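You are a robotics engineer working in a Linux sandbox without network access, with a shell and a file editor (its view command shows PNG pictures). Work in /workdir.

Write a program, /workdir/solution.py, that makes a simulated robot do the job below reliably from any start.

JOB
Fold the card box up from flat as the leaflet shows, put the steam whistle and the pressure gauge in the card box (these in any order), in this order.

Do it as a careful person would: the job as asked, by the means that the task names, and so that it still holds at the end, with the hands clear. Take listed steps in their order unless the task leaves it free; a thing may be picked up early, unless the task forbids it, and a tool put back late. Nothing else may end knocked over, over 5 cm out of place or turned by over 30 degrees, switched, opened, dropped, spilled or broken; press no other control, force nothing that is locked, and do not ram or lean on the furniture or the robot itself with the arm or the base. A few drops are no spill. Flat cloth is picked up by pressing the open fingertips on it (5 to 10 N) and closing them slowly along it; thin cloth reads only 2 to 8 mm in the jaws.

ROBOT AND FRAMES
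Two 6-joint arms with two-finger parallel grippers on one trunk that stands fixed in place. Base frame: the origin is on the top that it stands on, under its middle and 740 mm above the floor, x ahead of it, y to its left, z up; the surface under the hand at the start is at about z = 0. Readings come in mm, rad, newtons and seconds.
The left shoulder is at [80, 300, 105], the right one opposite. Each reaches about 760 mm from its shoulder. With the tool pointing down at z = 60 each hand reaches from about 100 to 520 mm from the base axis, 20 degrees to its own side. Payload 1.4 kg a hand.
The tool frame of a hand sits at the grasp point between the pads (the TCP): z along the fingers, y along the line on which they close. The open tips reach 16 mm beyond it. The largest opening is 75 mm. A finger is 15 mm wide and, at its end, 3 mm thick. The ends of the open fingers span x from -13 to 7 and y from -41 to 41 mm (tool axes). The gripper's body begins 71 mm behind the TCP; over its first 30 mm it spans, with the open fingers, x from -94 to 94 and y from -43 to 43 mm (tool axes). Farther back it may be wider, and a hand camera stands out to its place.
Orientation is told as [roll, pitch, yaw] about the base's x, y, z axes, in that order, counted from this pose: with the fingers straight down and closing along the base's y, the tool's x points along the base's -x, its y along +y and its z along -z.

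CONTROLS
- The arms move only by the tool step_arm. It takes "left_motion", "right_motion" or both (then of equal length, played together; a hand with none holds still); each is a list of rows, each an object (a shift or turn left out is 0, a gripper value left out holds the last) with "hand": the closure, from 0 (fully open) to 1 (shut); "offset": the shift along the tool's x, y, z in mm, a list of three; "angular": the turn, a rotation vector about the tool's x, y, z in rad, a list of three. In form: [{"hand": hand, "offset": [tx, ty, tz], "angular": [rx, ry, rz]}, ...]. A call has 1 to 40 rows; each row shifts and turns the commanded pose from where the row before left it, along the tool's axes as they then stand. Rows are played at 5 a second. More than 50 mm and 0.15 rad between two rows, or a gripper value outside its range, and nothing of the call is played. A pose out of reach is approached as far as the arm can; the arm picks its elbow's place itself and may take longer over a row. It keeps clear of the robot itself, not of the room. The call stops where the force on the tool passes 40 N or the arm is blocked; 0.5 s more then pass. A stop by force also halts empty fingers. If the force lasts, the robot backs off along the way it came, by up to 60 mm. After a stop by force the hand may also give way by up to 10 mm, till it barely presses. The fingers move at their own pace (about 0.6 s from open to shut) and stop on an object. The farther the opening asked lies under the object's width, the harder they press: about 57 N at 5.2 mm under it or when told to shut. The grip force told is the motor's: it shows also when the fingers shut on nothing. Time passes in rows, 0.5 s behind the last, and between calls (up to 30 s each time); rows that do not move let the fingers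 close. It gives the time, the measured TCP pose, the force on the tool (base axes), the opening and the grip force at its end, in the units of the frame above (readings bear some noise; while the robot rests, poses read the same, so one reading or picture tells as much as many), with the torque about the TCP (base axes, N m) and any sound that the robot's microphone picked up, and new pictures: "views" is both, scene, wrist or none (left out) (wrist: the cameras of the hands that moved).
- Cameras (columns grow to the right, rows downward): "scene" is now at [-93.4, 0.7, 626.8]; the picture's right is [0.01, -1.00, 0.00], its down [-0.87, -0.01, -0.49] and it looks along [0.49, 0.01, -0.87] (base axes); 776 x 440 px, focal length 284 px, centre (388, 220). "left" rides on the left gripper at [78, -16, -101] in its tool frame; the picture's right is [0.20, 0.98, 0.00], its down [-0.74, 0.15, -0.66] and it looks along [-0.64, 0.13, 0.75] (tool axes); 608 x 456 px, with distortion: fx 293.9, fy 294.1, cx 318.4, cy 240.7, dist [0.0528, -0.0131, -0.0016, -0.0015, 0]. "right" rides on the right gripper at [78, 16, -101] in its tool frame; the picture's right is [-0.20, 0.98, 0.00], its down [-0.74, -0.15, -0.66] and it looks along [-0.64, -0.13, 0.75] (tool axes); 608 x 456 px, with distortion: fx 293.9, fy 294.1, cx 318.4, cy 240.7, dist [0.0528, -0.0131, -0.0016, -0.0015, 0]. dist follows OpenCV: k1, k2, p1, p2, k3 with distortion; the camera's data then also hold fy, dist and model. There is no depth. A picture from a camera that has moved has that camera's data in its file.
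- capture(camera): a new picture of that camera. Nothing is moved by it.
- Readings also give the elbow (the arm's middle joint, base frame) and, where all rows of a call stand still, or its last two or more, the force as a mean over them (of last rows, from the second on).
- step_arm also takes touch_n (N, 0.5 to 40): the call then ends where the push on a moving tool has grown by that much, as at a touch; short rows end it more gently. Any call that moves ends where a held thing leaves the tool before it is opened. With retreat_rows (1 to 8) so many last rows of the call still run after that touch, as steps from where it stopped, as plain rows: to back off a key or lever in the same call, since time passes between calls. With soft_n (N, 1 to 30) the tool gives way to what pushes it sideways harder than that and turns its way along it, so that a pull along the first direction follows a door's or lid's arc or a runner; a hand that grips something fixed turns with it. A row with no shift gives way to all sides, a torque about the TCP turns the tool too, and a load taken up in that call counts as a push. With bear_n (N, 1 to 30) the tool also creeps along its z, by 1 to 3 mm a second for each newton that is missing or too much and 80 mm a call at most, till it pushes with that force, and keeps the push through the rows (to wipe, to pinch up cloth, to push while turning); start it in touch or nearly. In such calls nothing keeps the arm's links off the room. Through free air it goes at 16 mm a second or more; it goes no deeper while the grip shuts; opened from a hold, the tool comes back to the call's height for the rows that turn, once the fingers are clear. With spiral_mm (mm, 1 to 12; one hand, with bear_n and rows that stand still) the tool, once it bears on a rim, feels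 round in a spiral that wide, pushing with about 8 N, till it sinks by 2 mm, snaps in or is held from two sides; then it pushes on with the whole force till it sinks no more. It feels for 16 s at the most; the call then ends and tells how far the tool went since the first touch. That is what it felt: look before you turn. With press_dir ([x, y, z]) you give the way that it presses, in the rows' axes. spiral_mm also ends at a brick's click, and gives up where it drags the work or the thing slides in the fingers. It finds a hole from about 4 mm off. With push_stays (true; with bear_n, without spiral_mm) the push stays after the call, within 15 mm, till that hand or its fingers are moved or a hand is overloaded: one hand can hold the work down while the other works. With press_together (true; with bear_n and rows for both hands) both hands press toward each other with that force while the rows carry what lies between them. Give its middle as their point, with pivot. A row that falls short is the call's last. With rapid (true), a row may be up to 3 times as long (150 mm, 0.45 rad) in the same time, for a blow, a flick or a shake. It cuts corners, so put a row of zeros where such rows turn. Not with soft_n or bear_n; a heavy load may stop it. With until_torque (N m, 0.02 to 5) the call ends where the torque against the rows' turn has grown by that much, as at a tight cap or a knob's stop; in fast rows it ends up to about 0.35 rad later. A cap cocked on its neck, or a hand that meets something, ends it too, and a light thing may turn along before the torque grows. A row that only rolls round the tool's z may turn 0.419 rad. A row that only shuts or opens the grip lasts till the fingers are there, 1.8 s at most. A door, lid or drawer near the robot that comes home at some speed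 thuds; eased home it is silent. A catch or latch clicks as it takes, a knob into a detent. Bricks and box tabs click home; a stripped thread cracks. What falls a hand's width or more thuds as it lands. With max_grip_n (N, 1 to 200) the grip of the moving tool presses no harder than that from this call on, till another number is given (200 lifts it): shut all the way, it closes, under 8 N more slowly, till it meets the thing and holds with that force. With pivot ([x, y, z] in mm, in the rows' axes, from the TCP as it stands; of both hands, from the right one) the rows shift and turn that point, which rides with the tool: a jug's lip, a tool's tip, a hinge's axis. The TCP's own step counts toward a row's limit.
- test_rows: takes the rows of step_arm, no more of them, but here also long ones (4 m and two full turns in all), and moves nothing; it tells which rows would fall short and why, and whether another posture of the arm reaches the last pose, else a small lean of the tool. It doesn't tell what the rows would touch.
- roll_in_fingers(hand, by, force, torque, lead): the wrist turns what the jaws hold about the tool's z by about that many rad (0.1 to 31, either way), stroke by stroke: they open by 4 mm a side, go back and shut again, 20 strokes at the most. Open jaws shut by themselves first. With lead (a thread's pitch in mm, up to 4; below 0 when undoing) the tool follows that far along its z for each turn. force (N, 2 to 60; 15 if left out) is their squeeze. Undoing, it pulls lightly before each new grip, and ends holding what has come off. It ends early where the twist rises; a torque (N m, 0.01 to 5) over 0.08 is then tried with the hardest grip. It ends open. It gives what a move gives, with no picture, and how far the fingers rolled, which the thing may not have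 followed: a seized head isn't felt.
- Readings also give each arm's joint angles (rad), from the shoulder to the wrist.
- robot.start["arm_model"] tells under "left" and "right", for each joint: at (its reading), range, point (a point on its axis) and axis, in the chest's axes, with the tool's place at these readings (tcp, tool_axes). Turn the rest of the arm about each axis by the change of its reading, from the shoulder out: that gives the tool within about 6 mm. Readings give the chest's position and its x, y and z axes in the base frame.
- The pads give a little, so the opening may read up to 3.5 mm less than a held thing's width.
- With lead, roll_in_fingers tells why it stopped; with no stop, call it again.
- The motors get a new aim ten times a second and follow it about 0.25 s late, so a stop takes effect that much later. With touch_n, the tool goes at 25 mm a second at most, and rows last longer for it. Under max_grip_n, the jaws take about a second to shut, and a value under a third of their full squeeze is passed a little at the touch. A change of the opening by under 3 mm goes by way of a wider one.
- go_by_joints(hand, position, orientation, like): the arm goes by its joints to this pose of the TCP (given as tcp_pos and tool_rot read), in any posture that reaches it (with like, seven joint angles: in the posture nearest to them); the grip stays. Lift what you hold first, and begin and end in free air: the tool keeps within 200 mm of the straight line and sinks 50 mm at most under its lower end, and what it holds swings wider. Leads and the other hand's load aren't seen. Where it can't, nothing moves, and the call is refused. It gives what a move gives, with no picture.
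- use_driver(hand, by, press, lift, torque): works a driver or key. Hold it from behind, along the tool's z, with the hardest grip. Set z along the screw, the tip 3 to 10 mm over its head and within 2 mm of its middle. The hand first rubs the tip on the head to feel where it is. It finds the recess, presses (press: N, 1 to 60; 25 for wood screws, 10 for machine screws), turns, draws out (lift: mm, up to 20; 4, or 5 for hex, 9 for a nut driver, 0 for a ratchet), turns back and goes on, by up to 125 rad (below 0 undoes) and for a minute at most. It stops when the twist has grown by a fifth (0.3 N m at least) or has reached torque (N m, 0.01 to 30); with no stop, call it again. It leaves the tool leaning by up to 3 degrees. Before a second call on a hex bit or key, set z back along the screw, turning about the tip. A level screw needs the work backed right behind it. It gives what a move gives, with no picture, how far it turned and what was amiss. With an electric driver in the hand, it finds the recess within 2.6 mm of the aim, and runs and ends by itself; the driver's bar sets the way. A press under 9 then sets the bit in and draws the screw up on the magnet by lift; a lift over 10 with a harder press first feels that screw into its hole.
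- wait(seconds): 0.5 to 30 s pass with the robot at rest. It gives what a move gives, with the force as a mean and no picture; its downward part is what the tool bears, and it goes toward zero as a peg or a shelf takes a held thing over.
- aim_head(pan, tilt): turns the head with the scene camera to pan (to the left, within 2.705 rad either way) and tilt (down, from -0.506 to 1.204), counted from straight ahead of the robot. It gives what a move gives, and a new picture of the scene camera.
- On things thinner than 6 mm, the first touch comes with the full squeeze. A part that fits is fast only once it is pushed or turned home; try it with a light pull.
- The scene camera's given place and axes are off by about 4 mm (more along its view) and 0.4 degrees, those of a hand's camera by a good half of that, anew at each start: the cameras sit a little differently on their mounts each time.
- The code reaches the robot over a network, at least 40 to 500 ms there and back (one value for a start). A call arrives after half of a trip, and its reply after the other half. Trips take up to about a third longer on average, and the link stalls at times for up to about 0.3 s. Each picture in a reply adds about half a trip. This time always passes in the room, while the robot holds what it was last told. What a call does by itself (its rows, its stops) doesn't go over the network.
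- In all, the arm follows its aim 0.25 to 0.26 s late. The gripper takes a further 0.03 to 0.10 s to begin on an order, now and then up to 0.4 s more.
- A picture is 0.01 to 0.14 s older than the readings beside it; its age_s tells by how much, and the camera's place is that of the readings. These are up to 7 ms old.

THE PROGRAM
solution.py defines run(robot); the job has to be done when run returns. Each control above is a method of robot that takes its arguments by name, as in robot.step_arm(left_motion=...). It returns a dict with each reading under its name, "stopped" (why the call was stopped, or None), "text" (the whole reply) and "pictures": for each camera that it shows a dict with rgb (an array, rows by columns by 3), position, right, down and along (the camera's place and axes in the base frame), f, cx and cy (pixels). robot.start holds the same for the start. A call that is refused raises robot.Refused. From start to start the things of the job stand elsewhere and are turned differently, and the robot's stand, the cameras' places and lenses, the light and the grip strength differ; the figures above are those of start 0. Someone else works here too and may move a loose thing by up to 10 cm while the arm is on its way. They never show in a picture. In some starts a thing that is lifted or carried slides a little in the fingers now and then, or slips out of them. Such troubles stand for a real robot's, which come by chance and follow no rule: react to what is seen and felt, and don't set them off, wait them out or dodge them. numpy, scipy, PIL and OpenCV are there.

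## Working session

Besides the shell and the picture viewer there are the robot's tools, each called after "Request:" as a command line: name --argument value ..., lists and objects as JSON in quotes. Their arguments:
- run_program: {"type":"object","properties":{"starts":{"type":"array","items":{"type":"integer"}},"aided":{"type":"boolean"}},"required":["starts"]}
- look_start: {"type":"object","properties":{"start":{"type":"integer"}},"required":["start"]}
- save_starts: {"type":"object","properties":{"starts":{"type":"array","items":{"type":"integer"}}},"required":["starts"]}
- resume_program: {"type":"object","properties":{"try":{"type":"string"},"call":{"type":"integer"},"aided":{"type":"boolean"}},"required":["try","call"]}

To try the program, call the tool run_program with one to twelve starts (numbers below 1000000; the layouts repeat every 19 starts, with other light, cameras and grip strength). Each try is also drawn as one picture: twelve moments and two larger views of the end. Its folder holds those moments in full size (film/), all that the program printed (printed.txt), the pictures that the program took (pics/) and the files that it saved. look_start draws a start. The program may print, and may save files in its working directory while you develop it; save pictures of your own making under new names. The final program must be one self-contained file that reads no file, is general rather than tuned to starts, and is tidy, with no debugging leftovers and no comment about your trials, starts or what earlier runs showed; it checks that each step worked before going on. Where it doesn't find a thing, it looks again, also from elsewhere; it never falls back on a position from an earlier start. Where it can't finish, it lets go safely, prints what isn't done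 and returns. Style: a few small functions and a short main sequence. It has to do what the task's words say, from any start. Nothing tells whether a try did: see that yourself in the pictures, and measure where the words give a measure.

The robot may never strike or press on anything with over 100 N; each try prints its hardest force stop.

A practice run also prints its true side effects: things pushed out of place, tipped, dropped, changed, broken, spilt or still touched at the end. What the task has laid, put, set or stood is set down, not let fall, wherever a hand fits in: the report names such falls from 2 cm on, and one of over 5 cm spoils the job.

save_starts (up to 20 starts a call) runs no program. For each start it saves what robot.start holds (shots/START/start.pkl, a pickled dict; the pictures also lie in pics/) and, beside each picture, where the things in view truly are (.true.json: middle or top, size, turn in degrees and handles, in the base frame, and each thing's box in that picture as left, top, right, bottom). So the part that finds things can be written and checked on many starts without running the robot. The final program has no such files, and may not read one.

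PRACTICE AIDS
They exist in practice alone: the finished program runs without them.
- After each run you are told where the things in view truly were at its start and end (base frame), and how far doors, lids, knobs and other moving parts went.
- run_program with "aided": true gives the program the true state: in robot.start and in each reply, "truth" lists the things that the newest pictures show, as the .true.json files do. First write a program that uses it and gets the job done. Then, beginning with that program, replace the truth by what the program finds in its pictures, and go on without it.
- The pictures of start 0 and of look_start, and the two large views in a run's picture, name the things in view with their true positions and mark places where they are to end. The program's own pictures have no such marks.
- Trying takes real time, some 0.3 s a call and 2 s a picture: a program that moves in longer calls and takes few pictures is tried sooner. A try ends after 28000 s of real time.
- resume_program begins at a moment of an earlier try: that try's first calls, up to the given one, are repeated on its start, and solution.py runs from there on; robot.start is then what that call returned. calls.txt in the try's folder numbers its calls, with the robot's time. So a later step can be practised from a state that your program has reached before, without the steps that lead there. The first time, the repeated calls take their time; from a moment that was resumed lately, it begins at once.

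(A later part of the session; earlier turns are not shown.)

```bash
cd /workdir; cat src/e_move.py src/b_arm.py
```

```text
# ---------------------------------------------------------------- moving

class Pose:
    """Where the fingertips go, how the hand is turned, its opening, and the force that it applies."""

    def __init__(self, tip, tool, gap=0.0, force=(0, 0, 0), torque=(0, 0, 0)):
        self.tip, self.tool, self.gap, self.force, self.torque = vec(*tip), tool, gap, vec(*force), vec(*torque)

    def moved(self, shift=(0, 0, 0), **changes):
        return Pose(**{**vars(self), "tip": self.tip + shift, **changes})

    def within(self, rotation, origin):
        return Pose(origin + rotation @ self.tip, rotation @ self.tool, self.gap,
                    rotation @ self.force, rotation @ self.torque)

    def toward(self, other, share):
        def between(name):
            return getattr(self, name) * (1 - share) + getattr(other, name) * share

        return Pose(between("tip"), self.tool @ turn(share * turn_vector(self.tool.T @ other.tool)),
                    other.gap, between("force"), between("torque"))


class Cell:
    """The robot, moved in true poses: what the arms misread, their friction and their softness are allowed for."""

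    def __init__(self, robot):
        self.robot = robot
        self.arms = {side: Arm(robot.start, side) for side in NAME}
        self.world, self.table, self.things = World(self.arms), Table(), (whistle(), gauge())
        self.work_place = vec(262, 0, 0)      # x, y and yaw of the box where both arms reach all its creases
        self.holder = self.carrier = None     # the hand that holds the box down, and the one that carries a thing
        self.clicks, self.pressed = 0, False  # what was heard and felt of the wall in work
        self.shapes = []                      # the folds that the flap in work may have sprung to
        self.reply = robot.start  #DEBUG

    def take(self, reply):
        self.reply = reply  #DEBUG
        self.clicks += str(reply.get("heard")).count("click")
        for arm in self.arms.values():
            before = arm.joints
            arm.read(reply)
            moved = np.abs(arm.joints - before)
            self.world.doubt(SLACK[arm.side], np.minimum(moved, np.radians(0.2)) + 0.025 * moved)
        return reply

    def slack(self, side):
        return self.world.state[SLACK[side]]

    def meant(self, side):
        arm = self.arms[side]
        return Pose(*arm.tip(arm.meant + self.slack(side)), arm.gap, *arm.load)

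    def actual(self, side):
        arm = self.arms[side]
        return Pose(*arm.tip(arm.joints + self.slack(side)), arm.width, *arm.load)

    def at_box(self, pose):
        return pose.within(*self.world.frame())

    def to_box(self, pose):
        rotation, origin = self.world.frame()
        return pose.within(rotation.T, -rotation.T @ origin)

    def reach(self, side, poses, joints=None):
        """The joint readings along poses, and the worst miss."""
        arm, slack = self.arms[side], self.slack(side)
        limits = arm.range + slack[:, None] + (0.04, -0.04)
        path, worst = [arm.meant if joints is None else joints], 0.0
        for pose in poses:
            joints, miss = arm.solve(pose.tip, pose.tool, path[-1] + slack, limits)
            path.append(joints - slack)
            worst = max(worst, miss)
        return path[1:], worst

    def move(self, paths, step=25.0, rest=1, loosely=False, **options):
        """Lead one or both hands through their poses (base frame), by about step mm a row."""
        paths = {side: [self.meant(side)] + (path if isinstance(path, list) else [path]) for side, path in paths.items()}
        poses = {side: [] for side in paths}
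        for leg in range(1, max(len(path) for path in paths.values()) + rest):
            legs = {side: (path[min(leg - 1, len(path) - 1)], path[min(leg, len(path) - 1)]) for side, path in paths.items()}
            count = max(max(np.linalg.norm(b.tip - a.tip) / step, np.linalg.norm(b.force - a.force) / 4,
                            np.linalg.norm(turn_vector(a.tool.T @ b.tool)) / min(0.12, step / 100), 1)
                        for a, b in legs.values())
            count = int(np.ceil(count - 1e-6))
            for side, (a, b) in legs.items():
                poses[side] += [a.toward(b, (i + 1) / count) for i in range(count)]
        reached = {side: self.reach(side, poses[side]) for side in paths}
        for side, (_, miss) in reached.items():
            if miss > 6 and not loosely:
                raise Trouble(f"a pose is out of the {NAME[side]} arm's reach")
        self.play({side: [(self.arms[side].lead(joints, pose.force, pose.torque), pose.gap)
                                 for joints, pose in zip(reached[side][0], poses[side])] for side in paths},
                  loosely, **options)

    def go(self, side, poses, **options):
        """Lead one hand through poses given in the box's frame."""
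        self.move({side: [self.at_box(pose) for pose in (poses if isinstance(poses, list) else [poses])]}, **options)

    def play(self, aims, loosely, restarts=8, **options):
        """Send (joint aim, opening) lists as rows. Card that springs in the fingers ends a call, and the rest is sent anew."""
        rows, steps = {side: [] for side in aims}, []
        for step, both in enumerate(zip(*aims.values())):
            count = max(self.arms[side].rows_needed(aim) for side, (aim, _) in zip(aims, both))
            steps += [step] * count
            for side, (aim, gap) in zip(aims, both):
                arm = self.arms[side]
                rows[side] += [arm.row_to(part, gap) for part in np.linspace(arm.aim, aim, count + 1)[1:]]
        for first in range(0, len(steps), 40):
            motions = {NAME[side] + "_motion": some[first:first + 40] for side, some in rows.items()}
            reply = self.take(self.robot.step_arm(**motions, views="none", **options))
            why = reply["stopped"] or next((text for key, text in reply.items() if "out of reach" in key), "")
            if not why:
                continue
            row, short = re.search(r"row (\d+)", why), re.search(r"short by ([\d.]+) mm", why)
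            last = steps[min(first + int(row[1]), len(steps)) - 1 if row else first]
            if "held thing" in why and restarts and not self.carrier:
                note(self, why[:40], *aims)
                aims = {side: aims.get(side, [(arm.aim, arm.gap)] * (steps[-1] + 1))[last:] for side, arm in self.arms.items()}
                for arm in self.arms.values():
                    arm.aim, arm.adrift = arm.joints.copy(), True
                return self.play(aims, loosely, restarts - 1, **options)
            note(self, "STOP " + why[:70], *aims)
            for side in NAME if reply["stopped"] else aims:
                self.arms[side].let_be(self.arms[side].joints if reply["stopped"] else aims[side][last][0])
            if loosely or short and float(short[1]) < 6 and last >= steps[-1] - 1:
                return
            raise Trouble(why)

    def meets_body(self, side, poses):
        """Whether a hand on its way through poses would meet the robot's own body."""
        arm = copy.copy(self.arms[side])
        rows = [arm.row_to(joints, arm.gap) for joints in self.reach(side, poses)[0]]
        try:
            return "robot's body" in self.robot.test_rows(**{arm.name + "_motion": rows})["text"]
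        except self.robot.Refused:
            return True

    def anchor(self, side):
        """In free air, make the robot's commanded pose the arm's aim again."""
        arm = self.arms[side]
        if arm.adrift:
            tcp, tool = arm.chain(arm.aim)[:2]
            with contextlib.suppress(self.robot.Refused):
                self.take(self.robot.go_by_joints(
                    hand=arm.name, position=tcp.tolist(), like=np.insert(arm.aim, 2, 0).tolist(),
                    orientation=Rotation.from_matrix(tool @ TOOL_DOWN).as_euler("xyz").tolist()))
                arm.adrift = False

    def withdraw(self, side, height=80.0, opening=OPENING):
        """Let go and draw the hand up and out of the work."""
        arm, here = self.arms[side], self.actual(side)
        if here.tip[2] < height - 15:
            opened = arm.width > 1
            tool = attitude(heading_of(here.tool), 10) if opened and abs(here.tool[2, 1]) > 0.1 else here.tool
            upright = Pose(here.tip + UP, tool, arm.width + 3 * opened)
            loose = upright.moved(gap=opening * opened)
            self.move({side: [upright, loose, loose, loose.moved((height - here.tip[2]) * UP)]}, step=15, loosely=True, max_grip_n=200)
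        self.anchor(side)
        if side == self.holder:
            self.holder = None

    def route(self, side, goal, height, early_height=None, start=None):
        """Poses that bring a hand over the table to a goal, around its shoulder and turned the way its wrist allows."""
        start, shoulder = start or self.meant(side), self.arms[side].points[0] * (1, 1, 0)

        def bearing(pose):
            azimuth = np.degrees(np.arctan2(*(pose.tip - shoulder)[1::-1]))
            return np.radians(azimuth + wrap(heading_of(pose.tool) - azimuth, 360))

        swing, path = bearing(goal) - bearing(start), []
        keep_off = min(200, *(np.hypot(*(pose.tip - shoulder)[:2]) for pose in (start, goal)))
        for share in np.linspace(0, 1, 7):
            pose = start.toward(goal.moved(tool=turn(-UP * swing) @ goal.tool), share)
            out = (pose.tip - shoulder) * (1, 1, 0)
            least = np.interp(np.hypot(*(goal.tip - pose.tip)[:2]), (220, 280), (height, early_height or height))
            tip = shoulder + out * max(1, keep_off / np.linalg.norm(out)) + UP * max(pose.tip[2], least)
            path.append(Pose(tip, turn(UP * swing * share) @ pose.tool, goal.gap if share else start.gap))
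        return path + [goal]

    def travel(self, goals, height=90.0, early_height=None, step=40.0, loosely=False):
        self.move({side: self.route(side, goal, height, early_height) for side, goal in goals.items()}, step, 1, loosely)

    def settle(self, side, tolerance=0.8, tries=3):
        """Work off what friction has left of a move through free air."""
        arm = self.arms[side]
        for _ in range(tries):
            if np.linalg.norm(arm.tip(arm.meant)[0] - arm.tip(arm.joints)[0]) < tolerance:
                break
            error = (arm.meant - arm.joints) * (np.abs(arm.meant - arm.joints) > 0.0012)
            onward = error * arm.lag > 0
            lag = np.where(error == 0, arm.lag, np.sign(error) * FRICTION_LAG)
            arm.trim = arm.trim + error * np.where(onward & (lag == arm.lag), 1, 0.5)
            arm.lag = lag
            self.move({side: self.meant(side)}, rest=1)

    def view(self, side=None):
        """A new picture from a hand's camera, or from the head's."""
        name, arm = NAME.get(side, "scene"), self.arms.get(side)
        picture = self.robot.capture(camera=name)["pictures"][name]
        if arm and not arm.mount_checked and arm.width > 65:
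            arm.mount_checked = correct_mount(arm, picture)
        return View(self.world, picture, arm)

    def find_box(self, views, outcomes=({},)):
        """Search the whole table, in the last of the views, for the box as it is folded now."""
        frames = panel_frames({**dict(zip(HINGES, self.world.state[FOLDS])), **outcomes[0]})
        box = Thing("card box", [(hull, WARM) for hull in panel_hulls(frames)])
        score, place = locate(box, views[-1].camera, sort_colours(views[-1]), Table(), vec(320, 0), vec(240, 400),
                              self.world.state[2] + np.radians(np.arange(-90, 90, 10)))
        note(self, f"find_box {score:.2f} {place.round(2)}")
        if score > 0.3:
            self.world.assume(BOX, place, vec(8, 8, 0.05))
        return score > 0.3 and self.world.update(views, outcomes)

    def look(self, *sides, outcomes=({},)):
        """Bring the estimate of the box up to date from the named hands' cameras (None: the head's)."""
        views, before = [self.view(side) for side in sides], self.world.state[:2].copy()
        if not self.world.update(views, outcomes):
            views += [] if sides[-1] is None else [self.view()]
            outcomes = [outcomes[0], *self.shapes]
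            if not (self.world.update(views, outcomes) or self.find_box(views, outcomes)):
                raise Trouble("the box cannot be made out")
        if np.linalg.norm(self.world.state[:2] - before) > 30:
            raise Moved("the box has moved")

    def find(self, thing, views, reach=None, least=0.5):
        """Bring a thing's place up to date, within reach of the last one or anywhere. Tells whether it was seen."""
        near, card, found = reach is not None, panel_hulls(self.world.panels()), []
        middle, reach = (thing.place, reach) if near else (vec(330, 0), vec(250, 570))
        others = [hull for other in self.things if near and other is not thing and other.place is not None for hull in other.hulls()]
        for view in views:
            layers = sort_colours(view, card, others, 4.5 if near or min(map(self.world.fold, ENDS)) > 45 else 25)
            found.append((*locate(thing, view.camera, layers, self.table, middle, reach, np.radians(np.arange(0, 360, 10))), view, layers))
        score, place, view, layers = max(found, key=lambda result: result[0])
        if near:
            unturned = locate(thing, view.camera, layers, self.table, place, 6, middle[2:])
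            place = unturned[1] if unturned[0] > score - 0.015 else place
        note(self, f"find {thing.name[-5:]} {[round(f[0], 2) for f in found]} {place[:2].round()} {np.degrees(place[2]):.0f}")
        if score > least:
            thing.place = place
            if view.arm:
                fit_height(thing, view.camera, layers, self.table)
        return score > least


# ---------------------------------------------------------------- arms

JOINTS = [0, 1, 3, 4, 5, 6]
STIFFNESS = vec(80, 80, 80, 10, 10, 10) * 1000      # N mm per rad
FRICTION_LAG = np.radians([0.25, 0.58, 0.54, 0.33, 0.48, 0.43])
OPENING = 75.0
TIP = vec(0, 0, 16)                                 # middle of the fingertips' end, tool axes


class Arm:
    """Kinematics of one arm, with what it reads and what it was last told."""

    def __init__(self, start, side):
        self.side, self.name = side, NAME[side]
        model = start["arm_model"][self.name]
        chest, origin = np.array(start["chest axes"]).T, np.array(start["chest position"])
        self.home = np.array(model["at"])[JOINTS]
        self.range = np.array(model["range"])[JOINTS]
        self.points = np.array(model["point"])[JOINTS] @ chest.T + origin
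        axes = np.array(model["axis"])[JOINTS] @ chest.T
        self.axes = axes / np.linalg.norm(axes, axis=1, keepdims=True)
        self.tcp = chest @ model["tcp"] + origin
        self.tool = Rotation.from_matrix(chest @ np.array(model["tool_axes"]).T).as_matrix()
        self.aim, self.meant = self.home.copy(), self.home.copy()
        self.lag, self.trim = np.zeros(6), np.zeros(6)
        self.gap, self.load, self.adrift = OPENING, np.zeros((2, 3)), False
        self.read(start)
        (tcp, tool), camera = self.chain(self.joints)[:2], Camera(start["pictures"][self.name])
        self.mount, self.mount_checked = ((camera.position - tcp) @ tool, camera.axes @ tool), False

    def chain(self, joints):
        """TCP, tool axes, and a point and the axis of every joint."""
        rotation, shift, points, axes = np.eye(3), np.zeros(3), [], []
        for point, axis, angle in zip(self.points, self.axes, joints - self.home):
            points.append(rotation @ point + shift)
            axes.append(rotation @ axis)
            step = turn(axis * angle)
            shift = shift + rotation @ (point - step @ point)
            rotation = rotation @ step
        return rotation @ self.tcp + shift, rotation @ self.tool, np.array(points), np.array(axes)

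    def tip(self, joints):
        tcp, tool = self.chain(joints)[:2]
        return tcp + tool @ TIP, tool

    def solve(self, tip, tool, joints, limits):
        """Joint angles for a pose of the fingertips, and the miss. At a joint's limit the tool's attitude yields."""
        for _ in range(30):
            tcp, now, points, axes = self.chain(joints)
            here = tcp + now @ TIP
            error = np.r_[tip - here, turn_vector(tool @ now.T)]
            jacobian, free = np.r_[np.cross(axes, here - points).T, axes.T], np.ones(6, bool)
            for weight in (vec(1, 1, 1, 100, 100, 100), vec(1, 1, 1, 30, 30, 30)):
                scaled = jacobian * free * weight[:, None]
                step = np.linalg.solve(scaled.T @ scaled + 9 * np.eye(6), scaled.T @ (error * weight))
                free &= np.where(step > 0, joints < limits[:, 1], joints > limits[:, 0])
                if free.all():
                    break
            if np.abs(step).max() < 2e-4:
                break
            joints = np.clip(joints + step * min(1, 0.4 / np.abs(step).max()), *limits.T)
        return joints, np.linalg.norm(error * vec(1, 1, 1, 30, 30, 30))

    def give(self, joints, force, torque=(0, 0, 0)):
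        """How far the soft joints must be led for the fingertips to push with a force."""
        tcp, tool, points, axes = self.chain(joints)
        return (np.cross(axes, tcp + tool @ TIP - points) @ force + axes @ torque) / STIFFNESS

    def read(self, reply):
        self.joints = np.array(reply[self.name + "_joint angles"])[JOINTS]
        self.width = reply[self.name + "_width"]
        self.force = np.array(reply[self.name + "_force"])  #DEBUG

    def lead(self, joints, force, torque):
        """The aim that brings the joints, against their friction and softness, to these angles under this load."""
        step = joints - self.meant
        self.lag = np.clip(self.lag + 3 * step, -FRICTION_LAG, FRICTION_LAG)
        self.trim = self.trim * np.exp(-np.abs(step).max() / 0.3)
        self.meant, self.load = joints, np.array([force, torque])
        return np.clip(joints + self.lag + self.trim + self.give(joints, force, torque), *(self.range + (0.02, -0.02)).T)

    def let_be(self, aim):
        """After a call that was cut short at an aim, go on from the readings."""
        self.meant, self.aim, self.adrift = self.joints.copy(), aim.copy(), True
        self.lag, self.trim, self.load = np.zeros(6), np.zeros(6), np.zeros((2, 3))

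    def rows_needed(self, aim):
        (p0, r0), (p1, r1) = self.chain(self.aim)[:2], self.chain(aim)[:2]
        return 1 + int(max(np.linalg.norm(p1 - p0) / 45, np.linalg.norm(turn_vector(r0.T @ r1)) / 0.14))

    def row_to(self, aim, gap):
        (p0, r0), (p1, r1) = self.chain(self.aim)[:2], self.chain(aim)[:2]
        self.aim, self.gap = aim, gap
        return {"offset": (r0.T @ (p1 - p0)).tolist(), "angular": turn_vector(r0.T @ r1).tolist(),
                "hand": float(np.clip(1 - gap / OPENING, 0, 1))}


def finger_rims(width):
    """Points along the long edges of both fingers, in tool axes."""
    sections = np.array([(-72, -94, 27), (-42, -52, 17), (-20, -32, 8), (14, -4, 3)])
    return np.array([(x, side * (width / 2 + y), z) for z in np.arange(14, -72, -2) for side in (1, -1)
                     for x in (7, np.interp(z, *sections.T[:2])) for y in (0, np.interp(z, *sections.T[::2]))])


def hand_hulls(width):
    """Convex pieces of a hand in tool axes, the two fingers' first."""
    hulls = []
    for sections in ([(14, -4, 3), (-20, -32, 8)], [(-20, -32, 8), (-42, -52, 17), (-72, -94, 27)]):
        for side in (1, -1):
            hulls.append([(x, side * (width / 2 + y), z) for z, back, thick in sections
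                          for x in (7, back) for y in (0, thick)])
    hulls.append([(x, y, z) for x in (8, -96) for y in (-50, 50) for z in (-70, -106)])
    hulls.append([(x, y, z) for x in (-12, -78) for y in (-32, 32) for z in (-106, -225)])
    hulls.append([(x, y, z) for x in (0, 108) for y in (-30, 30) for z in (-96, -132)])
    return [np.array(hull, float) for hull in hulls]
```

```bash
cd /workdir; cat dev/dbg2.py; cat src/d_world.py
```

```text
import pickle, copy, sys, traceback
LOG = open('log.txt', 'w'); REC = []; CHEAT = True
def log(*a, **k): print(*a, file=LOG, flush=True, **k)
def fmt(a, n=1): return '(' + ','.join(f'{x:.{n}f}' for x in a) + ')'
def truths(c):
    if c.reply.get('truth'): c.T = {t['name']: t for t in c.reply['truth']}
    return {t['name']: t for t in c.reply.get('truth', []) or []}
def true_state(c):
    T = truths(c); out = {}
    if 'card box' in T: c.flip = 1 if np.cos(np.radians(T['card box']['yaw'] + 90) - c.world.state[2]) > 0 else -1
    f = getattr(c, 'flip', 1); S = {-f: 'front', f: 'back'}; E = {f: 'left', -f: 'right'}
    for h in HINGES:
        n = {'wall': lambda: f'{S[h[1]]} wall', 'ear': lambda: f'{E[h[2]]} {S[h[1]]} ear', 'outer': lambda: f'{E[h[1]]} outer wall', 'top': lambda: f'{E[h[1]]} wall top', 'inner': lambda: f'{E[h[1]]} inner wall'}[h[0]]()
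        if 'card box ' + n in T: out[h] = T['card box ' + n]['now']
    return out, T.get('card box')
def short(h): return {'wall': lambda: 'NF'[h[1] > 0], 'ear': lambda: 'e' + 'nf'[h[1] > 0] + 'rl'[h[2] > 0]}.get(h[0], lambda: h[0][0] + 'rl'[h[1] > 0])()
def note(c, tag, *sides):
    if tag == 'trouble': tag = 'TROUBLE ' + repr(sys.exc_info()[1])[:70] + ' ' + '>'.join(f.name for f in traceback.extract_tb(sys.exc_info()[2])[1:4])
    r = c.reply; t = f"[{tag}] {r['clock']:.0f}s #{getattr(c, 'calls', 0)}"; R = c.world.frame()[0]
    for s in sides:
        a, m = c.to_box(c.actual(s)), c.to_box(c.meant(s))
        t += f" | {NAME[s][0]} {fmt(a.tip, 0)} e{fmt(a.tip - m.tip, 0)} F{fmt(R.T @ c.arms[s].force, 0)} w={a.gap:.0f}"
    f, b = true_state(c)
    t += ' | ' + ' '.join(f'{short(h)}={v:.0f}' for h, v in f.items() if abs(v) > 1.5)
    if b: t += f" box={int(b['centre'][0])},{int(b['centre'][1])},{int(b['centre'][2])},{b['yaw']:.0f},{b['tilt']}"
    for n, k in (('steam whistle', 'W'), ('pressure gauge', 'G')):
        x = truths(c).get(n)
        if x: t += f" {k}={x['centre'][0]:.0f},{x['centre'][1]:.0f},{x['centre'][2]:.0f},{x['yaw']:.0f},{x['tilt']}"
    if tag.startswith('free'):
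        if f: t += ' ERR ' + ' '.join(f'{short(h)}:{c.world.fold(h) - v:+.0f}' for h, v in f.items() if abs(c.world.fold(h) - v) > 5) + (' ' + fmt(c.world.state[:2] - b['centre'][:2], 0) if b and np.hypot(*(c.world.state[:2] - b['centre'][:2])) > 12 else '')
        else: t += ' ' + ' '.join(f'{short(h)}={c.world.fold(h):.0f}' for h in HINGES if abs(c.world.fold(h)) > 1.5) + f' box={c.world.state[0]:.0f},{c.world.state[1]:.0f},{np.degrees(c.world.state[2]):.0f}'
    log(t)
def mark(c, tag): log('MARK', tag, c.calls, f"{c.reply['clock']:.0f}s")
class Spy:
    def __init__(s, robot): s.robot = robot; s.start = robot.start; s.cell = None; s.Refused = robot.Refused
    def __getattr__(s, name):
        def call(**kw):
            r = getattr(s.robot, name)(**kw); c = s.cell
            c.calls = getattr(c, 'calls', 0) + 1
            if r.get('heard'): log('  SOUND', r['heard'])
            if 'truth' in r and name == 'capture': c.reply = dict(c.reply, truth=r['truth'])
            REC.append(dict(name=name, n=c.calls, r={k: dict((m, dict(p, rgb=cv2.imencode('.jpg', p['rgb'], [1, 97])[1])) for m, p in v.items()) if k == 'pictures' else v for k, v in r.items()},
                            arms={k: copy.deepcopy(vars(a)) for k, a in c.arms.items()}, state=c.world.state.copy(), cover=c.world.cover.copy(), true=true_state(c),
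                            things=[(copy.copy(t.place), t.base) for t in c.things]))
            return r
        return call
_init, _run, _update = Cell.__init__, run, World.update
def init(c, robot): _init(c, robot); robot.cell = c; c.world.cell = c; c.calls = 0
def update(w, views, outcomes=({},)):
    ok = _update(w, views, outcomes); c = w.cell; REC[-1].setdefault('updates', []).append((len(views), outcomes, ok))
    best = max(w.trials, key=lambda t: t[0])
    if not ok: log(f'  unsound #{c.calls}', len(views), [(int(t[4]), int(t[5]), round(t[6])) for t in w.trials])
    f, b = true_state(c)
    if ok and CHEAT:
        for h, v in f.items():
            if abs(v - w.fold(h)) > (25 if h[0] in ('ear', 'top', 'inner') else 12):
                log(f'  WRONG #{c.calls} {short(h)} est {w.fold(h):.0f} true {v:.0f}', [round(t[0] - best[0]) for t in w.trials])
    return ok
Cell.__init__, World.update = init, update
def run(robot):
    spy = Spy(robot)
    try: _run(spy); spy.cell.view(); note(spy.cell, 'free END')
    except Exception as e: log('EXC', repr(e), [(f.name, f.lineno) for f in traceback.extract_tb(e.__traceback__)])
    finally: pickle.dump(REC, open('rec.pkl', 'wb'))
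# ---------------------------------------------------------------- seeing the box

BOX, FOLDS, HEAD = slice(0, 3), slice(3, 15), slice(27, 33)
SLACK = {LEFT: slice(15, 21), RIGHT: slice(21, 27)}


def card_coloured(rgb):
    red, green, blue = np.moveaxis(np.asarray(rgb, np.float32), -1, 0)
    return (red - green > 0.06 * red) & (green > blue) & (red > 30)


def table_coloured(rgb):
    red, green, blue = np.moveaxis(np.asarray(rgb, np.float32), -1, 0)
    return (green - red > 0.025 * green) & (green - blue > -0.02 * green) & (green - np.minimum(red, blue) > 0.09 * green + 1)


def colour_cast(pixels):
    """A camera's gain for each colour, from pixels that mostly show the grey robot."""
    grey = pixels[~table_coloured(pixels) & (pixels.max(1) > 25) & (pixels.max(1) < 245)]
    cast = np.clip(np.median(grey / grey[:, 1:2], 0), 0.8, 1.2) if len(grey) else np.ones(3)
    return (cast / cast.max()).astype(np.float32)


def silhouette(camera, hulls, margin):
    mask = np.zeros(camera.rgb.shape[:2], np.uint8)
    for pixels in map(camera.project, hulls):
        pixels = pixels[pixels[:, 0] > -9999]
        if len(pixels) > 2:
            cv2.fillConvexPoly(mask, cv2.convexHull(pixels.round().astype(np.int32)), 1)
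    return cv2.dilate(mask, np.ones((2 * margin + 1,) * 2, np.uint8)) > 0


def steepest_fall(values, strength, steps, reach):
    """Along each line of values: the place of the strongest fall within reach, and its strength."""
    score = np.minimum(strength, 0.5) * np.exp(-0.5 * (steps / reach[:, None]) ** 2) + 0.2 * strength
    best, rows = np.argmax(score * (np.abs(steps) <= reach[:, None]), 1), np.arange(len(values))
    slope = np.pad(values[:, 5:-7] - values[:, 7:-5], ((0, 0), (1, 1)), constant_values=-1e3)
    for _ in range(3):
        best = best + np.argmax([slope[rows, best + k] for k in range(3)], 0) - 1
    before, peak, after = (slope[rows, best + k] for k in range(3))
    shift = np.clip(0.25 * (before - after) / np.minimum(before - 2 * peak + after, -1e-6), -0.25, 0.25)
    return steps[best] + shift, strength[rows, best] > 0.13


def find_edges(image, pixels, normals, rims, reach):
    """For every pixel, how far along its normal the card's face darkens and the table begins, and whether they do."""
    steps = np.arange(-reach.max() - 3, reach.max() + 3.01, 0.5)
    side = normals[:, None, ::-1] * (1, -1)

    def colours(shift):
        line = pixels[:, None] + (steps + shift[:, None])[..., None] * normals[:, None]
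        return sum(cv2.remap(image, (line + k * side).astype(np.float32), None, cv2.INTER_LINEAR,
                             borderMode=cv2.BORDER_REPLICATE) for k in (-1, 0, 1)) / 3

    face, rim = colours(0 * rims), colours(rims)
    red, warmth = face[..., 0], rim[..., 0] - rim[..., 1]
    darkening = (red[:, 4:-8] - red[:, 8:-4]) / (red[:, 4:-8] + 20) * card_coloured(face[:, :-12])
    greening = (warmth[:, 4:-8] - warmth[:, 8:-4]) / (warmth[:, :-12] - warmth[:, 12:] + 10).clip(10)
    greening *= card_coloured(rim[:, :-12]) & table_coloured(rim[:, 12:])
    return np.swapaxes([steepest_fall(values, strength, steps[6:-6], reach)
                        for values, strength in ((red, darkening), (warmth, greening))], 0, 1)


class World:
    """A Kalman estimate of the box's place, its folds, and what the arms and the head misread."""

    def __init__(self, arms):
        self.arms, self.casts = arms, {}
        self.state = np.zeros(33)
        self.cover = np.diag(np.r_[8, 8, 0.05, [0.01] * 12, [np.radians(3)] * 12, [3] * 3, [0.006] * 3] ** 2)

    def doubt(self, part, spread):
        index = np.arange(len(self.state))[part]
        self.cover[index, index] += np.square(spread)

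    def fold(self, hinge):
        return self.state[FOLDS][HINGES.index(hinge)]

    def assume(self, part, value, spread):
        self.state[part] = value
        self.cover[part, :] = self.cover[:, part] = 0
        self.doubt(part, spread)

    def expect(self, folds):
        for hinge, angle in folds.items():
            self.assume(FOLDS.start + HINGES.index(hinge), angle, 11 if hinge in EARS else 7)

    def touch(self, arm, height):
        """Take in that an arm's fingertips are at a known height."""
        joints = self.true_joints(arm)
        tip, (_, _, points, axes) = arm.tip(joints)[0], arm.chain(joints)
        gain = np.zeros(len(self.state))
        gain[SLACK[arm.side]] = np.cross(axes, tip - points)[:, 2]
        share = self.cover @ gain / (gain @ self.cover @ gain + 1)
        self.state += share * (height - tip[2])
        self.cover -= np.outer(share, gain @ self.cover)

    def frame(self, state=None):
        x, y, yaw = (self.state if state is None else state)[BOX]
        return turn(UP * yaw), vec(x, y, 0)

    def panels(self, state=None):
        state = self.state if state is None else state
        return panel_frames(dict(zip(HINGES, state[FOLDS])), *self.frame(state))

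    def true_joints(self, arm, state=None):
        return arm.joints + (self.state if state is None else state)[SLACK[arm.side]]

    def camera(self, picture, arm, state=None):
        state = self.state if state is None else state
        if arm is None:
            given, error = Camera(picture), state[HEAD]
            return Camera(picture, given.position + error[:3] @ given.axes, given.axes @ turn(error[3:] @ given.axes).T)
        tcp, tool = arm.chain(self.true_joints(arm, state))[:2]
        return Camera(picture, tcp + tool @ arm.mount[0], arm.mount[1] @ tool.T)

    def robot_hulls(self, viewer):
        """The convex pieces of the robot that may stand in a camera's way."""
        hulls, cube = [], 42 * np.r_[np.eye(3), -np.eye(3)]
        for arm in self.arms.values():
            tcp, tool, points, _ = arm.chain(self.true_joints(arm))
            hand = [hull @ tool.T + tcp for hull in hand_hulls(arm.width)]
            hulls += hand[:4] if arm is viewer else hand + [np.r_[a + cube, b + cube] for a, b in zip(points[:4], points[1:5])]
        return hulls

    def edges_in_view(self, camera, arm, state):
        """The edges that a camera should see: pixels, normals, and how they shift with the state."""
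        frames = self.panels(state)
        rotation = np.array([frames[p][0] for p in PANELS])[EDGE_PANEL]
        origin = np.array([frames[p][1] for p in PANELS])[EDGE_PANEL]
        place = np.einsum("nij,nj->ni", rotation[..., :2], EDGE_POINT) + origin
        sight = camera.position - place
        facing = (sight * rotation[..., 2]).sum(1) / np.linalg.norm(sight, axis=1)
        place += rotation[..., 2] * THICK * (facing > 0)[:, None]
        back = place - rotation[..., 2] * THICK * np.sign(facing)[:, None]
        pixels = camera.project(place)
        sharp = ~EDGE_RIDGE | (facing < 0) & (np.r_[0, self.state[FOLDS]][EDGE_PANEL] > 60)
        keep = np.flatnonzero(camera.inside(pixels) & (np.abs(facing) > 0.1) & sharp)
        keep = keep[~hidden(frames, camera.position, place[keep], EDGE_PANEL[keep])]
        place, pixels, rotation = place[keep], pixels[keep], rotation[keep]
        shift = np.stack([camera.project(place + 0.1 * axis) - pixels for axis in np.eye(3)], -1) / 0.1
        along = np.einsum("nai,nij,nj->na", shift, rotation[..., :2], EDGE_ALONG[keep])
        out = np.einsum("nai,nij,nj->na", shift, rotation[..., :2], EDGE_ALONG[keep, ::-1] * (1, -1))
        normals = along[:, ::-1] * (1, -1) / np.maximum(np.linalg.norm(along, axis=1, keepdims=True), 1e-9)
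        normals *= np.sign((normals * out).sum(1))[:, None]
        gain = np.einsum("na,nai->ni", normals, shift)
        rims = np.maximum((gain * (back[keep] - place)).sum(1), 0) * ~EDGE_RIDGE[keep]

        def about(points, axes):
            return np.einsum("ni,nki->nk", gain, np.cross(axes, place[:, None] - points))

        jacobian = np.zeros((len(keep), len(state)))
        jacobian[:, BOX] = np.c_[gain[:, :2], about(frames["floor"][1][None], UP[None])]
        creases = np.array([(frames[h][0] @ SHAPE[h][1] + frames[h][1], frames[h][0] @ SHAPE[h][2]) for h in HINGES])
        jacobian[:, FOLDS] = np.radians(about(creases[:, 0], creases[:, 1])) * CARRIES[EDGE_PANEL[keep]]
        if arm is None:
            jacobian[:, HEAD] = -np.c_[gain @ camera.axes.T, about(camera.position[None], camera.axes)]
        else:
            jacobian[:, SLACK[arm.side]] = -about(*arm.chain(self.true_joints(arm, state))[2:])
        return pixels, normals, rims, jacobian

    def fit(self, views):
        """Fit the state to the card's edges in the views. Gives it, its covariance, and the edges matched and missed."""
        state, prior = self.state.copy(), np.linalg.inv(self.cover)
        for limit in (40, 28, 18, 12, 8, 5, 3, 2.5, 2.5):
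            found = []
            for view in views:
                pixels, normals, rims, jacobian = self.edges_in_view(self.camera(view.picture, view.arm, state), view.arm, state)
                if len(pixels):
                    reach = np.clip(2.5 * np.sqrt(((jacobian @ self.cover) * jacobian).sum(1)), 2.5, limit)
                    offset, good = find_edges(view.image, pixels, normals, rims, reach)
                    good = (good > 0) & view.clear(pixels + normals * offset[..., None])
                    found.append((offset.T, good.T, jacobian, reach[:, None] / 4 + (0, 0.4), view.clear(pixels)))
            if not found:
                return self.state, self.cover, 0, 0
            offset, good, jacobian, scale, clear = (np.concatenate(part) for part in zip(*found))
            step = np.zeros(len(state))
            for _ in range(6):
                weight = good / (scale ** 2 + (offset - (jacobian @ step)[:, None]) ** 2) / 4
                information = prior + (jacobian.T * weight.sum(1)) @ jacobian
                step = np.linalg.solve(information, jacobian.T @ (weight * offset).sum(1) + prior @ (self.state - state))
            state += step
        matched = (good & (np.abs(offset - (jacobian @ step)[:, None]) < (1.3, 1.8))).any(1)
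        return state, np.linalg.inv(information), (matched & clear).sum(), (~matched & clear).sum()

    def misfit(self, view, state):
        """The areas where a state has card but the table shows, and where card shows but the state has none."""
        camera, hulls = self.camera(view.picture, view.arm, state), panel_hulls(self.panels(state))
        core = cv2.erode(silhouette(camera, hulls, 0).astype(np.uint8), np.ones((5, 5), np.uint8)) > 0
        pixel = (np.linalg.norm(camera.position - self.frame(state)[1]) / camera.focal[0]) ** 2
        return pixel * vec((core & view.table).sum(), (~silhouette(camera, hulls, 2) & view.card).sum())

    def update(self, views, outcomes=({},)):
        """Adopt the folds among the outcomes that the views bear out best, the first in doubt. Tells whether they do."""
        self.doubt(FOLDS, np.where(np.abs(self.state[FOLDS]) > 3, 2, 0.2))
        before, trials = (self.state, self.cover), []
        for folds in outcomes:
            self.state, self.cover = (part.copy() for part in before)
            self.expect(folds)
            state, cover, matched, missed = self.fit(views)
            bare, stray = np.mean([self.misfit(view, state) for view in views], 0)
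            score = matched - missed / 2 - (bare + stray / 2) / 20 + 12 * (not trials)
            trials.append((score, matched >= max(20, 0.6 * missed) and bare < 900, state, cover, matched, missed, bare))
        _, sound, state, cover = max(trials, key=lambda trial: trial[0])[:4]
        self.trials = trials  #DEBUG
        self.state, self.cover = (state, cover) if sound else before
        return sound


class View:
    """A picture, the arm whose hand took it (None: the head), and where the robot does not hide the room in it."""

    def __init__(self, world, picture, arm):
        self.picture, self.arm, self.camera = picture, arm, world.camera(picture, arm)
        self.image = cv2.GaussianBlur(picture["rgb"].astype(np.float32), (0, 0), 0.7)
        robot = silhouette(self.camera, world.robot_hulls(arm), 4)
        if arm not in world.casts:
            world.casts[arm] = colour_cast(self.image[robot])
        self.cast, self.open = world.casts[arm], np.pad(~robot[4:-4, 4:-4], 4)
        self.table, self.card = table_coloured(self.image) & self.open, card_coloured(self.image) & self.open

    def clear(self, pixels):
        column, row = np.moveaxis(np.clip(pixels + 0.5, 0, np.array(self.open.shape[::-1]) - 1).astype(int), -1, 0)
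        return self.open[row, column]


def finger_apex(camera, guess):
    """The pixel of a fingertip's end near a guess, or None."""
    x, y = np.round(guess).astype(int)
    patch = cv2.resize(camera.rgb[y - 20:y + 30, x - 22:x + 23].astype(np.float32), None, fx=4, fy=4,
                       interpolation=cv2.INTER_CUBIC).max(-1)
    patch = cv2.GaussianBlur(patch, (0, 0), 2)
    finger, ground = np.percentile(patch[-60:], 25), np.percentile(patch[:40], 30)
    if ground - finger < 12:
        return None
    _, labels = cv2.connectedComponents((patch < finger + 0.5 * (ground - finger)).astype(np.uint8))
    rows, columns = np.nonzero(labels == np.bincount(labels[-1], minlength=2)[1:].argmax() + 1)
    if not len(rows) or rows.min() < 8:
        return None
    end = rows < rows.min() + 8
    return vec(x - 22, y - 20) + (vec(columns[end].mean(), rows.min()) + 0.5) / 4 - 0.5


def correct_mount(arm, picture):
    """Put the place of a hand's camera on the tool right by the open fingertips that it sees. Tells whether it could."""
    camera = Camera(picture, *arm.mount)
    ends = np.array([(7, side * (arm.width / 2 + 1.3), 14) for side in (-1, 1)])
    seen = [finger_apex(camera, pixel) for pixel in camera.project(ends)]
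    if any(pixel is None for pixel in seen):
        return False
    jacobian = np.stack([(camera.project(ends - axis) - camera.project(ends)).ravel() for axis in np.eye(3)], 1)
    error = (np.array(seen) - camera.project(ends)).ravel()
    shift = np.linalg.solve(jacobian.T @ jacobian + 0.1 * np.eye(3), jacobian.T @ error)
    if np.abs(error - jacobian @ shift).max() > 2 or np.linalg.norm(shift) > 9:
        return False
    arm.mount = camera.position + shift, camera.axes
    return True
```

```bash
cd /workdir; ls runs/051_start61 runs/051_start61/pics | head -30; ls runs/051_start61/pics | wc -l; cat dev/lib.py; for d in runs/04[89]* runs/05[01]*; do echo $d $(grep -c "free slid" $d/log.txt) $(grep -c "ERR.*(" $d/log.txt); done
```

```text
runs/051_start61:
calls.txt
film
film.png
log.txt
pics
printed.txt
rec.pkl
solution.py

runs/051_start61/pics:
000_left.json
000_left.png
000_right.json
000_right.png
000_scene.json
000_scene.png
001_scene.json
001_scene.png
002_left.json
002_left.png
003_right.json
003_right.png
004_scene.json
004_scene.png
007_left.json
007_left.png
008_right.json
008_right.png
009_scene.json
590
import glob, pickle, json, time, os
for _f in sorted(glob.glob('/workdir/src/*.py')): exec(compile(open(_f).read(), _f, 'exec'))
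np.set_printoptions(precision=2, suppress=True, linewidth=220)
def start(s): return pickle.load(open(f'/workdir/shots/{s}/start.pkl', 'rb'))
def save(f, im): cv2.imwrite(f, im[:, :, ::-1])
def grid(ims, n, sc=1):
    ims = [cv2.resize(i, None, fx=sc, fy=sc, interpolation=cv2.INTER_AREA) for i in ims]
    h = max(i.shape[0] for i in ims); w = max(i.shape[1] for i in ims)
    M = np.zeros((h*((len(ims)+n-1)//n), w*n, 3), np.uint8)
    for k, i in enumerate(ims): M[k//n*h:k//n*h+i.shape[0], k%n*w:k%n*w+i.shape[1]] = i
    return M
def records(run):
    R = pickle.load(open((glob.glob(f'/workdir/runs/{run}/rec.pkl') or glob.glob(f'/workdir/runs/{run}*/rec.pkl'))[0], 'rb'))
    for x in R:
        for p in x['r'].get('pictures', {}).values():
            if p['rgb'].ndim < 3: p['rgb'] = cv2.imdecode(p['rgb'], 1)
    return R
def truth(s, cam='scene'):
    T = json.load(open(sorted(glob.glob(f'/workdir/shots/{s}/pics/*{cam}*.true.json'))[0])); return {t['name']: t for t in (T if isinstance(T, list) else T['things'])}
def looks(run):
    """Groups of captures in a recorded run: (cell as it stood, views, true folds, true box, call number)."""
    R = records(run); s = int(run.split('start')[1]); out = []; group = []
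    for x in R + [dict(name='end')]:
        if x['name'] == 'capture' and not any(list(x['r']['pictures']) == list(g['r']['pictures']) for g in group): group.append(x); continue
        if group:
            g = group[0]; arms = {k: Arm.__new__(Arm) for k in NAME}
            for k in NAME: vars(arms[k]).update(g['arms'][k])
            w = World(arms); w.state, w.cover = g['state'].copy(), g['cover'].copy()
            views = [View(w, p, {'left': arms[LEFT], 'right': arms[RIGHT]}.get(k)) for y in group for k, p in y['r']['pictures'].items()]
            f = {}
            for y in group: f.update(y['true'][0])
            out.append((w, views, f, group[-1]['true'][1], g['n']))
        group = [x] if x['name'] == 'capture' else []
    return out
def overlay(w, view, state):
    p, arm = view.picture, view.arm; cam = w.camera(p, arm, state); im = p['rgb'].copy()
    px, nm, rims, J = w.edges_in_view(cam, arm, state)
    if len(px):
        off, good = find_edges(view.image, px, nm, rims, np.full(len(px), 2.5))
        for q, o, g, c in zip(px, off.T, good.T, view.clear(px)):
            if c: cv2.circle(im, tuple(q.round().astype(int)), 1, (0, 255, 255) if g[0] and abs(o[0]) < 1.3 else (255, 255, 0) if g[1] and abs(o[1]) < 1.8 else (255, 0, 0), -1)
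    return im
def short(h): return {'wall': lambda: 'NF'[h[1] > 0], 'ear': lambda: 'e' + 'nf'[h[1] > 0] + 'rl'[h[2] > 0]}.get(h[0], lambda: h[0][0] + 'rl'[h[1] > 0])()
runs/048_start0 0 0
runs/049_start39 6 0
runs/049_start45 3 0
runs/049_start48 2 2
runs/049_start49 2 0
runs/049_start52 7 1
runs/049_start53 3 3
runs/049_start54 2 0
runs/049_start55 2 0
runs/050_start39 8 0
runs/050_start45 9 0
runs/050_start53 10 4
runs/051_start57 4 9
runs/051_start58 3 0
runs/051_start59 2 20
runs/051_start60 10 0
runs/051_start61 29 33
runs/051_start62 4 0
runs/051_start63 2 0
runs/051_start64 3 0
runs/051_start65 2 0
runs/051_start66 1 0
runs/051_start67 4 3
runs/051_start68 1 0
```

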